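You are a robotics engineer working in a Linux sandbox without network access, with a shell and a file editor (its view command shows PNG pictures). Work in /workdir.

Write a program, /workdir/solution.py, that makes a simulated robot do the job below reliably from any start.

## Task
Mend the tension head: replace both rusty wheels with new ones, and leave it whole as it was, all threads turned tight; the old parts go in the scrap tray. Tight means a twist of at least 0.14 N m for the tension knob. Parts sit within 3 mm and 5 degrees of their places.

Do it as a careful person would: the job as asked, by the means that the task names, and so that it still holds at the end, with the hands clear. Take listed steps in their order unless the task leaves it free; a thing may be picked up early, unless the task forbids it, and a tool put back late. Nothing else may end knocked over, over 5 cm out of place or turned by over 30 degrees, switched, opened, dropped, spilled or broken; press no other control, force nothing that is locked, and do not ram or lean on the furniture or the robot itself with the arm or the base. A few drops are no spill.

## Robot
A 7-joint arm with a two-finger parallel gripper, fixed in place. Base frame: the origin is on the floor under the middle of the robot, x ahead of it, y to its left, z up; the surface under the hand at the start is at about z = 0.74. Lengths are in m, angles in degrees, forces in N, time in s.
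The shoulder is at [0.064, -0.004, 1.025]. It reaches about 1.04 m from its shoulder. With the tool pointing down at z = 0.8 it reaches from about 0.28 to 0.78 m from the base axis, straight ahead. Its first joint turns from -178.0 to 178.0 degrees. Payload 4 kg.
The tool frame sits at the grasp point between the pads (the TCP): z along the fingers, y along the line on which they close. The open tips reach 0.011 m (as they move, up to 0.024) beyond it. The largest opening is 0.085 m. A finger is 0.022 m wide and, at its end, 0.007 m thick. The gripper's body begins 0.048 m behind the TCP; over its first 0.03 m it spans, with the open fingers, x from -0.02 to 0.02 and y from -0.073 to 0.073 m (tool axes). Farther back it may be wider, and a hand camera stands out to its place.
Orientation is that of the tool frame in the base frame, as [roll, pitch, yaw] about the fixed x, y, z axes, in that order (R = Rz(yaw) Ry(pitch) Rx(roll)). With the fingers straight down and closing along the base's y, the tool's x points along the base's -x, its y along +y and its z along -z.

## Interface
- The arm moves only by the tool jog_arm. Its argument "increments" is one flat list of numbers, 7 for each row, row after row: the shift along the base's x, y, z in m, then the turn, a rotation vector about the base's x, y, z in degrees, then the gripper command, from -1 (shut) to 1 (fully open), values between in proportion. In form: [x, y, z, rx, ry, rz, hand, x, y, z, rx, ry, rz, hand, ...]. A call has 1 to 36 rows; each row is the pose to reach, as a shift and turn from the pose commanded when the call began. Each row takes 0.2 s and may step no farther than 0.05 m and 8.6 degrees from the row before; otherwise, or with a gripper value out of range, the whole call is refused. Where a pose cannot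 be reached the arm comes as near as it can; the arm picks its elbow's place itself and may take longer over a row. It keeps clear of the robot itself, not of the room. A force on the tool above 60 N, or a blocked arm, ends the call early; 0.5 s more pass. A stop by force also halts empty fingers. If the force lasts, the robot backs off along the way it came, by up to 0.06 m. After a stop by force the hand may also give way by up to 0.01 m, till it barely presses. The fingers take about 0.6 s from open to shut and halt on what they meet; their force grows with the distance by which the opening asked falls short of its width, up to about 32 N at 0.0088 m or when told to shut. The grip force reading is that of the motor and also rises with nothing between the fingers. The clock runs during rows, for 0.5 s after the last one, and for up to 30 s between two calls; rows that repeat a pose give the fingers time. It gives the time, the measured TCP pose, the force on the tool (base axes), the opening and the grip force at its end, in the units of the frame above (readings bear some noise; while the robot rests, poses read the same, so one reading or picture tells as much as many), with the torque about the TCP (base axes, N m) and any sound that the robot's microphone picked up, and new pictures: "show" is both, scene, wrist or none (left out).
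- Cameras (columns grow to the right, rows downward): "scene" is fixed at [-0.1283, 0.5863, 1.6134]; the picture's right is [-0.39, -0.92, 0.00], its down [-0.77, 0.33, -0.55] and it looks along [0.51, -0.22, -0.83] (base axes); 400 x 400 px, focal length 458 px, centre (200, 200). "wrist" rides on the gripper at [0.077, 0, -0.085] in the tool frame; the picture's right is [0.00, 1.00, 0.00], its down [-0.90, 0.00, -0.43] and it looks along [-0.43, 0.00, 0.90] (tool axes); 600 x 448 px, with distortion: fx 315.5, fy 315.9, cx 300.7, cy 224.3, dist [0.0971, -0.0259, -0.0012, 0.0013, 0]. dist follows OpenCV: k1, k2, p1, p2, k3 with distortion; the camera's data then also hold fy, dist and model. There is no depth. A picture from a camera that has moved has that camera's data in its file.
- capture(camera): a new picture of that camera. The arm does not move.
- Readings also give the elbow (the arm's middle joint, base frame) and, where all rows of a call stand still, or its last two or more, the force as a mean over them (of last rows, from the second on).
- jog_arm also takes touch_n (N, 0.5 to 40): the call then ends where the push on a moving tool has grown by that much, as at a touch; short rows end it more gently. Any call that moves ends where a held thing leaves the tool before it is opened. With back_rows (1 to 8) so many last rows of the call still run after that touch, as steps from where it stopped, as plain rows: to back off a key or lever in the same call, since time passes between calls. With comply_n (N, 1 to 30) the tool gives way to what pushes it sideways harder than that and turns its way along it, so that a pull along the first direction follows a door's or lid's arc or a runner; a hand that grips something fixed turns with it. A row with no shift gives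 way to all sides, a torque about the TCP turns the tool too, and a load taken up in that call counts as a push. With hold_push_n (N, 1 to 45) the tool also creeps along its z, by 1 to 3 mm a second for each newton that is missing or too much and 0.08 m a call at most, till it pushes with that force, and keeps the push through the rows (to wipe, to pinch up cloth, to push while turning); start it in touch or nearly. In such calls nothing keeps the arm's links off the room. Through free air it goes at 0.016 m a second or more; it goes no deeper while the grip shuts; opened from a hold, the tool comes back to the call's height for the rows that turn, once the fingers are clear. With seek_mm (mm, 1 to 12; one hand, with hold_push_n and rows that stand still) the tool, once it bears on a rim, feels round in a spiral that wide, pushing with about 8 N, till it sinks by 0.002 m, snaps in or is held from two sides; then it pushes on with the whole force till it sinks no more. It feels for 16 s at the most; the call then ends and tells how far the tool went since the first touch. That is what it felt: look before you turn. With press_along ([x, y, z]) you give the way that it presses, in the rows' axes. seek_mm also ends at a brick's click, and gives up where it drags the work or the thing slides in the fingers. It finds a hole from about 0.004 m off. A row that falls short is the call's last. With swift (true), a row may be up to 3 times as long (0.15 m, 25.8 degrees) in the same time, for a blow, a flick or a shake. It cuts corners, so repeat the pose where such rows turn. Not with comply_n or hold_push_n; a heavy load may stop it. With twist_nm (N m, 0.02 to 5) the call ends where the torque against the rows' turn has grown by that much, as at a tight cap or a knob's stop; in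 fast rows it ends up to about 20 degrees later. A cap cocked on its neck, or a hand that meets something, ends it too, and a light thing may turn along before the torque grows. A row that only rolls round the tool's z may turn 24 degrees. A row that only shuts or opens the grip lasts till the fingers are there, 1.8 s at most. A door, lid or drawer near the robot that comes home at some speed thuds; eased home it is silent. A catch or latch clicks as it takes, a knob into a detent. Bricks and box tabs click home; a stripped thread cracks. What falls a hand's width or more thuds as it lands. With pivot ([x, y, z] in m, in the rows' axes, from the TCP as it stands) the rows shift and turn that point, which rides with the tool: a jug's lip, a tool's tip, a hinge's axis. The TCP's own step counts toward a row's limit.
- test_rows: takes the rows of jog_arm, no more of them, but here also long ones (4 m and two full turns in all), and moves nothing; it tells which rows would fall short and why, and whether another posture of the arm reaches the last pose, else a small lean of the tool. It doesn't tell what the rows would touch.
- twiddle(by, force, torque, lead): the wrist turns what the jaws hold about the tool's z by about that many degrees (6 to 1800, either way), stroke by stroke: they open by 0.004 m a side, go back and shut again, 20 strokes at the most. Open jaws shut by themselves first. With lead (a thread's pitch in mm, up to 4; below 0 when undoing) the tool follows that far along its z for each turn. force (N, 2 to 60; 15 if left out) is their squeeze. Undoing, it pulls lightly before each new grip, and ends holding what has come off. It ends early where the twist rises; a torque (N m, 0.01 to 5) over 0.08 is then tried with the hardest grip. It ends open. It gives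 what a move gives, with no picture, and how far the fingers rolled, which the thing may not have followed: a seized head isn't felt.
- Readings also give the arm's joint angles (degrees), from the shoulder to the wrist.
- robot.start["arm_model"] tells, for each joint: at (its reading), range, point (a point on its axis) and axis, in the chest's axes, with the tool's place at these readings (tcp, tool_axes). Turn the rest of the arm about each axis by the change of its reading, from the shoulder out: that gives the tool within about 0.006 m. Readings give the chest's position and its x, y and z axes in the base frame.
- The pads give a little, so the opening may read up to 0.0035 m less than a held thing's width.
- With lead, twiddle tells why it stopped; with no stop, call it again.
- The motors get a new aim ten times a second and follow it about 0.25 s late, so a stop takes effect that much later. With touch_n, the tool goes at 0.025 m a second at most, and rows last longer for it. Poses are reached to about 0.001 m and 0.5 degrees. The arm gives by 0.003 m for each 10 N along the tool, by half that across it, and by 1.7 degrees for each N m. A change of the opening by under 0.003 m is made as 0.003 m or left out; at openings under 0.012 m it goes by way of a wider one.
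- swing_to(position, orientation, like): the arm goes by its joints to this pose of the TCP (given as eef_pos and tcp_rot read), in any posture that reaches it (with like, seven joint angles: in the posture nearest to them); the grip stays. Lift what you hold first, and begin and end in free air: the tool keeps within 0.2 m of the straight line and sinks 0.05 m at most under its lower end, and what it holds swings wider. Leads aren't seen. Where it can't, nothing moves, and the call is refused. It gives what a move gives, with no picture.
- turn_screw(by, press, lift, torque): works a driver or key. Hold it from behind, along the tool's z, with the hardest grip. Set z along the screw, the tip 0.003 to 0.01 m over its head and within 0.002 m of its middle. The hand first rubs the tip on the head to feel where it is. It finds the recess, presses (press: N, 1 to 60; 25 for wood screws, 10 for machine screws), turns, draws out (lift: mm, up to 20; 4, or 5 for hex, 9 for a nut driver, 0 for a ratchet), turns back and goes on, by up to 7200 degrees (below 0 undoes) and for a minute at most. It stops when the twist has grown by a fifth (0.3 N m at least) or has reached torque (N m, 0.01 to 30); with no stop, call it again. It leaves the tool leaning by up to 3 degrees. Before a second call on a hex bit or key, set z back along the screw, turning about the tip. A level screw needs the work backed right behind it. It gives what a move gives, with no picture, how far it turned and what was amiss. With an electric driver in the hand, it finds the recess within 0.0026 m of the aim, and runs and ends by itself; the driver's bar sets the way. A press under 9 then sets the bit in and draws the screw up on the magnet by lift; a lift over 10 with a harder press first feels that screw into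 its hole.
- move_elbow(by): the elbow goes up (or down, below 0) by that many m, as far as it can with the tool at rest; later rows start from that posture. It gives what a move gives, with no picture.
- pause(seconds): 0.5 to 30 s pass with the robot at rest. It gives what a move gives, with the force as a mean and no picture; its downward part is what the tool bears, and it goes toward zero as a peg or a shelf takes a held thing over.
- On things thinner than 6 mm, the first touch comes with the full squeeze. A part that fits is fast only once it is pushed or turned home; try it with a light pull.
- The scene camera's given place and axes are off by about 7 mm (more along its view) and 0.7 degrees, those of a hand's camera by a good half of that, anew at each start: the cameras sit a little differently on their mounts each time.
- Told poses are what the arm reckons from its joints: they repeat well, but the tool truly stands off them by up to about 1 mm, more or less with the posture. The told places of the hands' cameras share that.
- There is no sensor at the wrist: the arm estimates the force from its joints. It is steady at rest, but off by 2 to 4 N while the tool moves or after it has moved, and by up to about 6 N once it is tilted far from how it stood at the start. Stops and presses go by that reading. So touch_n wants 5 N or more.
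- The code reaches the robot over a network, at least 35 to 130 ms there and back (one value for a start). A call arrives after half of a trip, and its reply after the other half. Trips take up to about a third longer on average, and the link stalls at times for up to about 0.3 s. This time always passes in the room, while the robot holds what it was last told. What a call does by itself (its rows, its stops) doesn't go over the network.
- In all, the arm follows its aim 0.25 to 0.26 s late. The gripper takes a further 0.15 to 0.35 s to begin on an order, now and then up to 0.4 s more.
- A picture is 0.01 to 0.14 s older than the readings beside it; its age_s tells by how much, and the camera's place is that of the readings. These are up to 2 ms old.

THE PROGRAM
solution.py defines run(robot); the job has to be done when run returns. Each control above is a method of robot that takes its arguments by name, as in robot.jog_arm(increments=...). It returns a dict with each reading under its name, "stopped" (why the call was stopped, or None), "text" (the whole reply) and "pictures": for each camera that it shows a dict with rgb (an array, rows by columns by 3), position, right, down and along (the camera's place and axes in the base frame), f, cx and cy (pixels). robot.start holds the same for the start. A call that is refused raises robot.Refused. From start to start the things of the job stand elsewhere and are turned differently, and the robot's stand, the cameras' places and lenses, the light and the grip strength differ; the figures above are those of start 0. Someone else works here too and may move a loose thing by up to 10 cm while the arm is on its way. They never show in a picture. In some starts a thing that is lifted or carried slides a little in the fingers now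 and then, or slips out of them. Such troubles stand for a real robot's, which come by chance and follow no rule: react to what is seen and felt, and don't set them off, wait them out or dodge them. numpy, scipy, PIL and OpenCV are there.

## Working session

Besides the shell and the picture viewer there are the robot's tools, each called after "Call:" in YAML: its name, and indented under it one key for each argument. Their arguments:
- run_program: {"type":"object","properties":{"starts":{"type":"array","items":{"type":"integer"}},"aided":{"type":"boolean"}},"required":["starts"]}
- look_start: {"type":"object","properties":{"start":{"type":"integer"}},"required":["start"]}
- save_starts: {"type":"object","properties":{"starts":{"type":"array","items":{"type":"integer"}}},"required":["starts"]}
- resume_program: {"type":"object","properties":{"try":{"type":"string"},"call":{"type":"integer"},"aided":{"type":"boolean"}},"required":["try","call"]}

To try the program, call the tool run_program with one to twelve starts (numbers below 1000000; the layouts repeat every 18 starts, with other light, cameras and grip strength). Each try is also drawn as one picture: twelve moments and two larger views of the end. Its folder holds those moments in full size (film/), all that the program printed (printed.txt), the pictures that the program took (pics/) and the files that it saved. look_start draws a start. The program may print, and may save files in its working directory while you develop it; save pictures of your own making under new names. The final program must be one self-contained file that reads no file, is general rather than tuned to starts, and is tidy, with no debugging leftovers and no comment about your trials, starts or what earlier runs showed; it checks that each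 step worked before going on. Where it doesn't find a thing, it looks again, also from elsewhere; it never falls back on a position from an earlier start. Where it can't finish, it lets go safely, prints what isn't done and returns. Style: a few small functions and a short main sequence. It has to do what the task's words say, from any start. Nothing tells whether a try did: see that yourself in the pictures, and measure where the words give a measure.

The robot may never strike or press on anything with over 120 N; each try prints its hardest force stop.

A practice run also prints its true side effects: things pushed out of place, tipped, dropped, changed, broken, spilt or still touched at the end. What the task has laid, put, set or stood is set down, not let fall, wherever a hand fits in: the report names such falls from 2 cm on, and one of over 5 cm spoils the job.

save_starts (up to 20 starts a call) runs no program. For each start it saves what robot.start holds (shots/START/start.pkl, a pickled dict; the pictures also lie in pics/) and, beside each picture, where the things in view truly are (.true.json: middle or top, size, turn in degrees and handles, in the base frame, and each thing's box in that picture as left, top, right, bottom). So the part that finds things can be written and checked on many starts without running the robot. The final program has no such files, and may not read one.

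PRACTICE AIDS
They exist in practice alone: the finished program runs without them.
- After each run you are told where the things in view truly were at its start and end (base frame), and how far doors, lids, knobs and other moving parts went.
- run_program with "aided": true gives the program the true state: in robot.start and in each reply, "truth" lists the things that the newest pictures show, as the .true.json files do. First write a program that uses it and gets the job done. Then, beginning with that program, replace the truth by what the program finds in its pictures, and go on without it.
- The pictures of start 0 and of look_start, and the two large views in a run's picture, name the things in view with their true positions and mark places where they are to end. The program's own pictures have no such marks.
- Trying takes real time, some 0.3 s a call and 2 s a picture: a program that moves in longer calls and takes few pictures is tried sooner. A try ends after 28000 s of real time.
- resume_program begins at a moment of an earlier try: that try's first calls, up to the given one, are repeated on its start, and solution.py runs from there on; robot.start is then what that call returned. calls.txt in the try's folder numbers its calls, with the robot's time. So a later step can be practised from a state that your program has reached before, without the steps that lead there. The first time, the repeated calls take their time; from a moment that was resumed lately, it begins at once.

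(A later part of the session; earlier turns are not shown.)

View /workdir/runs/010_start4/film.png

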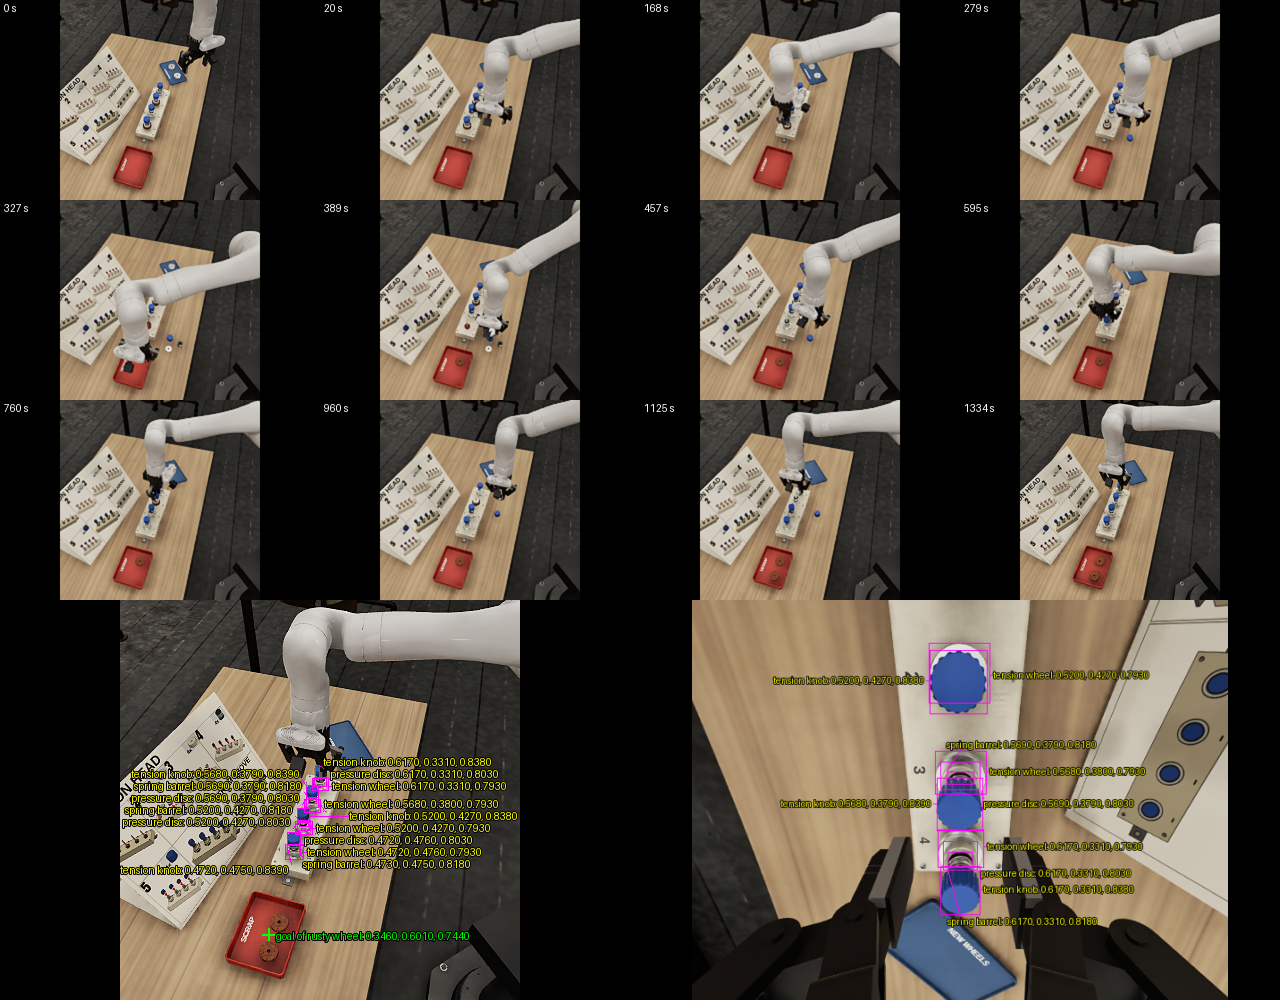

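```bash
cd /workdir && ls runs/010_start4 | head -20; grep -n "PRINT\|RAISED" runs/010_start*/trace.txt; grep -n "twist_felt" runs/010_start*/trace.txt | grep "<"
```

```text
c0002.png
c0004.png
c0006.png
c0009.png
c0011.png
c0016.png
c0018.png
c0033.png
c0042.png
c0050.png
c0058.png
c0066.png
c0077.png
c0082.png
c0092.png
c0105.png
c0108.png
c0117.png
c0124.png
c0128.png
runs/010_start0/trace.txt:339:PRINT wheel replaced; its knob bears a twist of 0.27 N m
runs/010_start0/trace.txt:655:PRINT wheel replaced; its knob bears a twist of 0.26 N m
runs/010_start1/trace.txt:338:PRINT wheel replaced; its knob bears a twist of 0.62 N m
runs/010_start1/trace.txt:656:PRINT wheel replaced; its knob bears a twist of 0.46 N m
runs/010_start4/trace.txt:294:< close_on RAISED Slipped('the fingers did not close on the tension knob')
runs/010_start4/trace.txt:295:PRINT the fingers did not close on the tension knob; looking again
runs/010_start4/trace.txt:359:PRINT wheel replaced; its knob bears a twist of 0.39 N m
runs/010_start4/trace.txt:676:PRINT wheel replaced; its knob bears a twist of 0.25 N m
runs/010_start6/trace.txt:335:PRINT wheel replaced; its knob bears a twist of 0.41 N m
runs/010_start6/trace.txt:655:PRINT wheel replaced; its knob bears a twist of 0.43 N m
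runs/010_start0/trace.txt:331:< twist_felt 0.2733
runs/010_start0/trace.txt:647:< twist_felt 0.2567
runs/010_start1/trace.txt:330:< twist_felt 0.6233
runs/010_start1/trace.txt:648:< twist_felt 0.4633
runs/010_start4/trace.txt:351:< twist_felt 0.3867
runs/010_start4/trace.txt:668:< twist_felt 0.25
runs/010_start6/trace.txt:327:< twist_felt 0.41
runs/010_start6/trace.txt:647:< twist_felt 0.4267
```

```bash
cd /workdir && sed -n 275,360p runs/010_start4/trace.txt | cut -c1-260
```

```text
< sits_on [0.4716, 0.4767]
< put_on None
> put_on tension knob [0.4716, 0.4768] [0.389, 0.4047, 0.74]
> pick_up tension knob [0.389, 0.4047, 0.74]
   #162 jog_arm t=454.7 p=[0.4719, 0.4768, 0.8938] r=[179.9, 0.0, 135.2] F=[0.8, -1.6, 0.6] Mz=0.17 w=0.0401 j=54.2,72.9
> locate tension knob [0.389, 0.4047, 0.74] ()
> hover_over tension knob [0.389, 0.4047, 0.74] ()
   #163 jog_arm t=455.4 p=[0.472, 0.4767, 0.8843] r=[179.8, 0.0, 135.2] F=[1.0, -0.5, 3.6] Mz=0.18 w=0.0401 j=55.0,72.7
   #164 jog_arm t=457.0 p=[0.389, 0.404, 0.8837] r=[179.8, 0.2, 120.0] F=[0.2, 1.0, 0.7] Mz=0.05 w=0.0401 j=84.1,52.4
   #165 capture
> spot_part tension knob [0.389, 0.4047, 0.74] 0.12
< spot_part ([0.389, 0.4059, 0.74])
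< hover_over ([0.389, 0.4059, 0.74],119.8681)
< locate ([0.389, 0.4059, 0.74],119.8681)
> close_on tension knob [0.389, 0.4059, 0.74] 119.8681
   #166 jog_arm t=459.2 p=[0.3882, 0.4058, 0.7912] r=[-180.0, 0.2, 120.1] F=[0.9, -0.9, 0.0] Mz=0.02 w=0.0401 j=88.7,49.1
   #167 jog_arm{'touch_n': 6} t=462.0 p=[0.3894, 0.4054, 0.7662] r=[179.9, 0.3, 120.0] F=[0.1, 0.8, 2.0] Mz=0.1 w=0.0401 j=89.4,48.3
   #168 jog_arm t=463.2 p=[0.3891, 0.4056, 0.7663] r=[-179.8, -0.2, 120.0] F=[1.2, 0.1, 2.3] Mz=0.09 w=0.0 j=89.2,48.7
   #169 jog_arm t=464.4 p=[0.3891, 0.4056, 0.7663] r=[-179.8, -0.2, 120.0] F=[1.1, 0.2, 2.2] Mz=0.08 w=0.0401 j=89.2,48.7
< close_on RAISED Slipped('the fingers did not close on the tension knob')
PRINT the fingers did not close on the tension knob; looking again
   #170 jog_arm t=465.5 p=[0.3894, 0.4057, 0.8145] r=[-179.9, -0.2, 120.0] F=[1.6, -0.9, -0.2] Mz=0.09 w=0.0401 j=87.7,50.4
   #171 jog_arm t=466.3 p=[0.3892, 0.4058, 0.814] r=[-179.8, -0.2, 120.0] F=[1.6, -0.8, -0.3] Mz=0.1 w=0.0401 j=87.6,50.4
> locate tension knob [0.389, 0.4059, 0.74] (119.8681)
> hover_over tension knob [0.389, 0.4059, 0.74] (119.8681)
   #172 jog_arm t=467.1 p=[0.3892, 0.4064, 0.8243] r=[179.9, 0.3, 120.0] F=[1.2, -0.3, 0.2] Mz=0.17 w=0.0401 j=87.2,50.2
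   #173 jog_arm t=467.9 p=[0.3884, 0.4048, 0.8238] r=[180.0, 0.3, 120.0] F=[0.5, 0.9, 0.6] Mz=0.2 w=0.0401 j=87.5,50.2
   #174 jog_arm t=469.3 p=[0.3882, 0.405, 0.8237] r=[180.0, -0.1, 150.0] F=[2.1, -0.2, 1.3] Mz=0.09 w=0.0401 j=87.4,75.2
   #175 jog_arm t=470.1 p=[0.3891, 0.4062, 0.824] r=[180.0, -0.1, 149.8] F=[1.9, -0.9, 1.4] Mz=0.06 w=0.0401 j=87.1,75.1
   #176 capture tension knob[0.304, 0.423, 0.75]y-46.0t0
> spot_part tension knob [0.389, 0.4059, 0.74] 0.12
< spot_part ([0.3033, 0.4249, 0.74])
   #177 jog_arm t=471.5 p=[0.3031, 0.4254, 0.8241] r=[179.9, 0.1, 149.8] F=[1.0, 0.0, 1.0] Mz=0.2 w=0.0401 j=94.4,64.4
   #178 capture
> spot_part tension knob [0.3033, 0.4249, 0.74] 0.12
< spot_part ([0.3036, 0.4249, 0.74],[0.2971, 0.4295, 0.74])
< hover_over ([0.3036, 0.4249, 0.74],149.8681)
< locate ([0.3036, 0.4249, 0.74],149.8681)
> close_on tension knob [0.3036, 0.4249, 0.74] 149.8681
   #179 jog_arm t=472.9 p=[0.303, 0.4254, 0.7912] r=[-180.0, -0.1, 149.8] F=[-0.3, -0.1, 0.3] Mz=0.26 w=0.0401 j=95.6,62.9
   #180 jog_arm{'touch_n': 6} t=475.7 p=[0.3036, 0.4246, 0.7658] r=[-180.0, -0.1, 149.9] F=[0.9, 1.3, 0.0] Mz=0.15 w=0.0401 j=96.5,61.7
   #181 jog_arm t=476.9 p=[0.3036, 0.4248, 0.766] r=[-180.0, -0.1, 149.9] F=[0.9, 1.4, 0.2] Mz=0.15 w=0.0268 j=96.5,61.7
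< close_on None
   #182 jog_arm t=478.2 p=[0.3038, 0.4251, 0.804] r=[-180.0, -0.1, 149.8] F=[0.9, 0.1, -0.9] Mz=0.07 w=0.0268 j=95.2,63.6
< pick_up None
   #183 jog_arm t=479.8 p=[0.3038, 0.425, 0.884] r=[-180.0, -0.1, 149.8] F=[1.1, -1.1, -0.8] Mz=0.26 w=0.0268 j=90.6,67.6
   #184 jog_arm t=481.6 p=[0.4712, 0.4766, 0.8834] r=[-179.7, 0.3, 134.9] F=[-0.8, -1.1, 0.2] Mz=0.03 w=0.0268 j=54.4,72.1
> offset_of_load
   #185 capture tension knob[0.472, 0.476, 0.868]y-61.0t1
< offset_of_load [-0.0, -0.0003]
> slide_on [0.4716, 0.4768]
   #186 jog_arm t=482.9 p=[0.4715, 0.4768, 0.8737] r=[-179.8, 0.3, 134.9] F=[0.5, -0.7, 1.2] Mz=0.11 w=0.0268 j=55.3,71.8
   #187 jog_arm{'touch_n': 6} t=485.2 p=[0.4716, 0.4764, 0.8602] r=[179.8, 0.2, 134.9] F=[-0.6, -0.3, 0.7] Mz=0.02 w=0.0268 j=57.2,71.4 stopped in row 8: the force on the tool changed by as much as was asked; the commanded pose now lies on the row's line, as f
< slide_on True
< put_on None
> tighten [0.4716, 0.4768]
   #188 twiddle{'by': 720, 'lead': np.float64(1.0), 'force': 20, 'torque': 0.25} t=534.6 p=[0.4724, 0.4758, 0.8583] r=[179.8, -0.2, -45.5] F=[0.9, -0.3, 0.6] Mz=0.06 w=0.0409 j=57.8,-89.4 fingers rolled: 720.0 strokes: 5
   #189 jog_arm t=535.4 p=[0.4724, 0.4757, 0.8581] r=[179.8, -0.2, -45.5] F=[0.9, -0.3, 0.6] Mz=0.07 w=0.0409 j=57.8,-89.4
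   #190 jog_arm t=536.1 p=[0.4716, 0.4772, 0.8585] r=[179.8, -0.2, -45.5] F=[0.9, -0.9, 0.7] Mz=0.1 w=0.0409 j=57.6,-89.5
   #191 twiddle{'by': 720, 'lead': np.float64(1.0), 'force': 20, 'torque': 0.25} t=595.2 p=[0.4716, 0.4765, 0.8556] r=[179.4, -0.3, -45.7] F=[1.1, -0.2, 0.6] Mz=0.09 w=0.0409 j=57.1,-89.5 fingers rolled: 720.0 strokes: 5
   #192 jog_arm t=596.0 p=[0.4716, 0.4765, 0.8556] r=[179.4, -0.3, -45.7] F=[1.1, -0.3, 0.5] Mz=0.09 w=0.0409 j=57.1,-89.5
   #193 jog_arm t=596.8 p=[0.4723, 0.4776, 0.8564] r=[179.9, -0.1, -45.7] F=[0.5, -0.4, 0.4] Mz=0.04 w=0.0409 j=57.7,-89.4
   #194 twiddle{'by': 720, 'lead': np.float64(1.0), 'force': 20, 'torque': 0.25} t=655.8 p=[0.4726, 0.4759, 0.8549] r=[179.0, -0.1, -45.9] F=[0.8, -0.6, 1.2] Mz=0.26 w=0.0405 j=56.6,-89.5 fingers rolled: 720.0 strokes: 5
   #195 jog_arm t=656.6 p=[0.4726, 0.4758, 0.855] r=[179.0, -0.1, -45.9] F=[0.9, -0.6, 1.2] Mz=0.25 w=0.0405 j=56.6,-89.5
   #196 jog_arm t=657.4 p=[0.4714, 0.4761, 0.8553] r=[-179.9, -0.3, -45.9] F=[0.1, -1.4, 0.4] Mz=0.04 w=0.0405 j=58.7,-89.5
   #197 twiddle{'by': 720, 'lead': np.float64(1.0), 'force': 20, 'torque': 0.25} t=669.4 p=[0.4716, 0.4768, 0.8554] r=[180.0, -0.2, -60.7] F=[-0.9, 0.1, 0.6] Mz=0.15 w=0.0401 j=58.3,-102.8 fingers rolled: 2.0 strokes: 2 stopped: the twist at the wrist rose to 
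   #198 jog_arm t=670.2 p=[0.4716, 0.4767, 0.8554] r=[180.0, -0.2, -60.8] F=[-0.9, 0.2, 0.6] Mz=0.15 w=0.0401 j=58.3,-102.8
   #199 jog_arm t=674.9 p=[0.4715, 0.4763, 0.8542] r=[179.9, 0.1, 96.0] F=[0.7, -1.7, -1.1] Mz=0.28 w=0.0401 j=57.6,37.1
   #200 jog_arm t=676.6 p=[0.4707, 0.4768, 0.8556] r=[-179.9, 0.1, 135.1] F=[0.5, -0.9, 1.8] Mz=0.08 w=0.0401 j=57.1,72.4
> twist_felt
   #201 jog_arm t=677.5 p=[0.4711, 0.4765, 0.856] r=[-179.9, 0.1, 134.9] F=[0.5, -0.9, 1.8] Mz=-0.02 w=0.0401 j=57.1,72.3
   #202 jog_arm t=678.5 p=[0.4711, 0.4765, 0.8559] r=[-179.9, 0.1, 134.9] F=[0.5, -0.9, 1.8] Mz=-0.02 w=0.0401 j=57.1,72.3
   #203 jog_arm t=679.5 p=[0.4711, 0.4765, 0.8559] r=[-179.9, 0.1, 134.9] F=[0.5, -0.8, 1.8] Mz=-0.01 w=0.0401 j=57.1,72.3
   #204 jog_arm t=680.7 p=[0.4713, 0.4766, 0.856] r=[-180.0, 0.1, 134.9] F=[1.2, -0.4, 2.1] Mz=0.04 w=0.0268 j=57.1,72.3
   #205 jog_arm t=681.9 p=[0.4713, 0.4767, 0.856] r=[-179.9, 0.1, 133.8] F=[0.7, -0.6, 2.2] Mz=0.37 w=0.0268 j=56.9,71.3
   #206 jog_arm t=683.1 p=[0.4713, 0.4766, 0.8559] r=[-179.8, 0.1, 133.3] F=[0.3, -1.0, 2.2] Mz=0.15 w=0.0401 j=56.9,70.9
< twist_felt 0.3867
< tighten 0.3867
   #207 jog_arm t=684.0 p=[0.4716, 0.4768, 0.8842] r=[-179.9, 0.1, 133.3] F=[0.5, -1.1, -0.1] Mz=0.13 w=0.0401 j=54.6,71.6
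   #208 jog_arm t=684.8 p=[0.4718, 0.4768, 0.8938] r=[-179.9, 0.1, 133.3] F=[0.2, -0.3, 0.2] Mz=0.1 w=0.0401 j=53.7,71.8
   #209 jog_arm t=685.6 p=[0.4719, 0.4765, 0.8936] r=[179.7, 0.0, 134.8] F=[-0.3, -1.0, 1.2] Mz=0.14 w=0.0401 j=54.6,73.1
   #210 capture tension knob[0.472, 0.475, 0.839]y-61.0t0
> sits_on tension knob [0.4716, 0.4768] 0.828 0.0015
< sits_on [0.4715, 0.477]
PRINT wheel replaced; its knob bears a twist of 0.39 N m
< mend None
```

```bash
cd /workdir && for s in 0 1 4 6; do echo "== $s"; awk '/^> put_on tension knob/{k=1} k&&/capture tension knob/{print} /^> tighten/{p=1} p&&/twiddle/{print} /^> twist_felt/{q=1} q{print} /^< twist_felt/{q=0} /^< mend/{p=0;k=0}' runs/010_start$s/trace.txt | sed -e "s/{'by.*25}//" -e 's/ p=\[[^]]*\]//' -e 's/ F=\[[^]]*\]//' -e 's/ j=[^ ]*//' -e 's/jog_arm//' | grep -v "rolled: 720" | cut -c1-170; done; grep -il "crack\|sound" runs/010_start*/trace.txt; grep -i "sound" runs/010_start*/trace.txt | cut -c1-50,150-300 | head
```

```text
== 0
   #167 capture tension knob[0.331, 0.476, 0.867]y-30.0t1
   #176 twiddle t=639.2 r=[179.6, -0.4, -6.5] Mz=0.0 w=0.0408 fingers rolled: 680.0 strokes: 7 stopped: the twist at the wrist rose to the torque asked for
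> twist_felt
   #179  t=645.1 r=[180.0, 0.2, 134.6] Mz=0.02 w=0.0408
   #180  t=646.0 r=[180.0, 0.2, 134.6] Mz=0.02 w=0.0408
   #181  t=647.0 r=[180.0, 0.2, 134.6] Mz=0.01 w=0.0408
   #182  t=648.1 r=[-179.9, 0.2, 134.6] Mz=-0.03 w=0.0267
   #183  t=649.3 r=[180.0, 0.1, 133.8] Mz=0.11 w=0.0267
   #184  t=650.4 r=[180.0, 0.1, 132.2] Mz=0.0 w=0.0267
   #185  t=651.6 r=[179.9, 0.2, 130.8] Mz=0.26 w=0.0267
   #186  t=652.8 r=[179.9, 0.2, 129.2] Mz=0.2 w=0.0267
   #187  t=653.9 r=[180.0, 0.2, 127.8] Mz=0.08 w=0.0267
   #188  t=655.1 r=[180.0, 0.2, 126.2] Mz=0.09 w=0.0267
   #189  t=656.2 r=[180.0, 0.0, 124.6] Mz=0.1 w=0.0267
   #190  t=657.5 r=[180.0, 0.0, 123.3] Mz=0.03 w=0.0264
   #191  t=658.6 r=[-179.9, 0.0, 121.6] Mz=-0.09 w=0.0264
   #192  t=659.8 r=[-179.9, 0.0, 120.3] Mz=-0.08 w=0.0264
   #193  t=660.9 r=[-179.8, 0.0, 118.3] Mz=-0.19 w=0.0261
   #194  t=662.1 r=[179.9, -0.2, 116.8] Mz=-0.07 w=0.0261
   #195  t=663.2 r=[179.9, -0.2, 115.7] Mz=0.2 w=0.0261
   #196  t=664.4 r=[179.9, -0.3, 114.6] Mz=0.29 w=0.0255
   #197  t=665.5 r=[179.9, -0.2, 114.1] Mz=-0.07 w=0.0399
< twist_felt 0.2733
   #361 capture tension knob[0.428, 0.38, 0.868]y-45.0t1
   #370 twiddle t=1298.2 r=[179.5, -0.4, -8.5] Mz=-0.06 w=0.0387 fingers rolled: 680.0 strokes: 7 stopped: the twist at the wrist rose to the torque asked for
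> twist_felt
   #373  t=1304.1 r=[179.8, 0.1, 134.7] Mz=-0.15 w=0.0387
   #374  t=1305.1 r=[179.8, 0.1, 134.7] Mz=-0.17 w=0.0387
   #375  t=1306.0 r=[179.8, 0.1, 134.7] Mz=-0.15 w=0.0387
   #376  t=1307.2 r=[179.9, 0.1, 134.7] Mz=-0.09 w=0.0255
   #377  t=1308.3 r=[-179.9, 0.1, 133.6] Mz=0.1 w=0.0255
   #378  t=1309.5 r=[180.0, 0.0, 133.2] Mz=0.02 w=0.0399
< twist_felt 0.2567
   #382 capture tension knob[0.427, 0.379, 0.839]y-45.0t0
== 1
   #177 capture tension knob[0.402, 0.617, 0.868]y-45.0t0
   #186 twiddle t=657.2 r=[179.6, -0.2, 14.5] Mz=-0.02 w=0.0389 fingers rolled: 682.0 strokes: 6 stopped: the twist at the wrist rose to the torque asked for
> twist_felt
   #189  t=662.7 r=[179.7, 0.1, 135.4] Mz=0.06 w=0.0389
   #190  t=663.7 r=[179.7, 0.1, 135.4] Mz=0.06 w=0.0389
   #191  t=664.6 r=[179.7, 0.1, 135.4] Mz=0.05 w=0.0389
   #192  t=665.7 r=[179.7, 0.1, 135.4] Mz=0.08 w=0.0259
   #193  t=666.9 r=[179.7, 0.1, 134.5] Mz=0.28 w=0.0259
   #194  t=668.0 r=[179.8, 0.2, 133.0] Mz=0.25 w=0.0259
   #195  t=669.1 r=[179.8, 0.2, 132.2] Mz=0.68 w=0.0259
   #196  t=670.3 r=[179.9, 0.2, 131.2] Mz=-0.13 w=0.04
< twist_felt 0.6233
   #361 capture tension knob[0.498, 0.52, 0.867]y-30.0t0
   #371 twiddle t=1307.9 r=[179.8, 0.5, 7.3] Mz=-0.03 w=0.04 fingers rolled: 686.0 strokes: 6 stopped: the twist at the wrist rose to the torque asked for
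> twist_felt
   #374  t=1313.5 r=[180.0, 0.2, 135.4] Mz=-0.06 w=0.04
   #375  t=1314.5 r=[180.0, 0.2, 135.4] Mz=-0.05 w=0.04
   #376  t=1315.4 r=[180.0, 0.2, 135.4] Mz=-0.05 w=0.04
   #377  t=1316.5 r=[180.0, 0.2, 135.4] Mz=-0.09 w=0.0266
   #378  t=1317.7 r=[-179.9, 0.2, 134.8] Mz=0.41 w=0.0266
   #379  t=1318.6 r=[-179.9, 0.2, 134.3] Mz=-0.09 w=0.0396
< twist_felt 0.4633
== 4
   #176 capture tension knob[0.304, 0.423, 0.75]y-46.0t0
   #185 capture tension knob[0.472, 0.476, 0.868]y-61.0t1
   #197 twiddle t=669.4 r=[180.0, -0.2, -60.7] Mz=0.15 w=0.0401 fingers rolled: 2.0 strokes: 2 stopped: the twist at the wrist rose to the torque asked for
> twist_felt
   #201  t=677.5 r=[-179.9, 0.1, 134.9] Mz=-0.02 w=0.0401
   #202  t=678.5 r=[-179.9, 0.1, 134.9] Mz=-0.02 w=0.0401
   #203  t=679.5 r=[-179.9, 0.1, 134.9] Mz=-0.01 w=0.0401
   #204  t=680.7 r=[-180.0, 0.1, 134.9] Mz=0.04 w=0.0268
   #205  t=681.9 r=[-179.9, 0.1, 133.8] Mz=0.37 w=0.0268
   #206  t=683.1 r=[-179.8, 0.1, 133.3] Mz=0.15 w=0.0401
< twist_felt 0.3867
   #210 capture tension knob[0.472, 0.475, 0.839]y-61.0t0
   #371 capture tension knob[0.568, 0.38, 0.867]y-30.0t0
   #380 twiddle t=1319.5 r=[179.6, -0.7, -7.9] Mz=0.15 w=0.0409 fingers rolled: 680.0 strokes: 7 stopped: the twist at the wrist rose to the torque asked for
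> twist_felt
   #383  t=1325.5 r=[179.8, 0.0, 134.8] Mz=0.09 w=0.0409
   #384  t=1326.5 r=[179.8, 0.0, 134.8] Mz=0.12 w=0.0409
   #385  t=1327.5 r=[179.8, 0.0, 134.8] Mz=0.12 w=0.0409
   #386  t=1328.6 r=[179.8, 0.0, 134.8] Mz=0.11 w=0.0268
   #387  t=1329.8 r=[179.9, 0.0, 133.6] Mz=0.36 w=0.0268
   #388  t=1331.0 r=[179.9, 0.0, 133.1] Mz=0.14 w=0.0401
< twist_felt 0.25
   #392 capture tension knob[0.568, 0.379, 0.839]y-29.0t0
== 6
   #175 capture tension knob[0.225, 0.511, 0.868]y-45.0t0
   #185 twiddle t=658.7 r=[-179.3, 0.5, 14.6] Mz=0.15 w=0.0389 fingers rolled: 683.0 strokes: 6 stopped: the twist at the wrist rose to the torque asked for
> twist_felt
   #188  t=664.2 r=[-179.7, 0.1, 134.9] Mz=-0.22 w=0.0389
   #189  t=665.2 r=[-179.7, 0.1, 134.9] Mz=-0.22 w=0.0389
   #190  t=666.2 r=[-179.7, 0.1, 134.9] Mz=-0.22 w=0.0389
   #191  t=667.3 r=[-179.7, 0.0, 134.9] Mz=-0.19 w=0.026
   #192  t=668.5 r=[-179.7, 0.0, 133.8] Mz=0.19 w=0.026
   #193  t=669.7 r=[-179.7, 0.0, 133.3] Mz=-0.03 w=0.04
< twist_felt 0.41
   #197 capture tension knob[0.225, 0.511, 0.839]y-44.0t0
   #361 capture tension knob[0.321, 0.415, 0.868]y-46.0t0
   #370 twiddle t=1316.3 r=[-179.6, -0.2, 14.1] Mz=-0.18 w=0.0389 fingers rolled: 688.0 strokes: 7 stopped: the twist at the wrist rose to the torque asked for
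> twist_felt
   #373  t=1321.8 r=[179.8, -0.1, 134.9] Mz=-0.14 w=0.0389
   #374  t=1322.8 r=[179.8, -0.1, 134.9] Mz=-0.13 w=0.0389
   #375  t=1323.8 r=[179.8, -0.1, 134.9] Mz=-0.14 w=0.0389
   #376  t=1325.0 r=[179.9, -0.1, 134.9] Mz=-0.06 w=0.0255
   #377  t=1326.1 r=[179.9, -0.1, 133.7] Mz=0.29 w=0.0255
   #378  t=1327.3 r=[179.9, -0.1, 133.2] Mz=0.04 w=0.04
< twist_felt 0.4267
```

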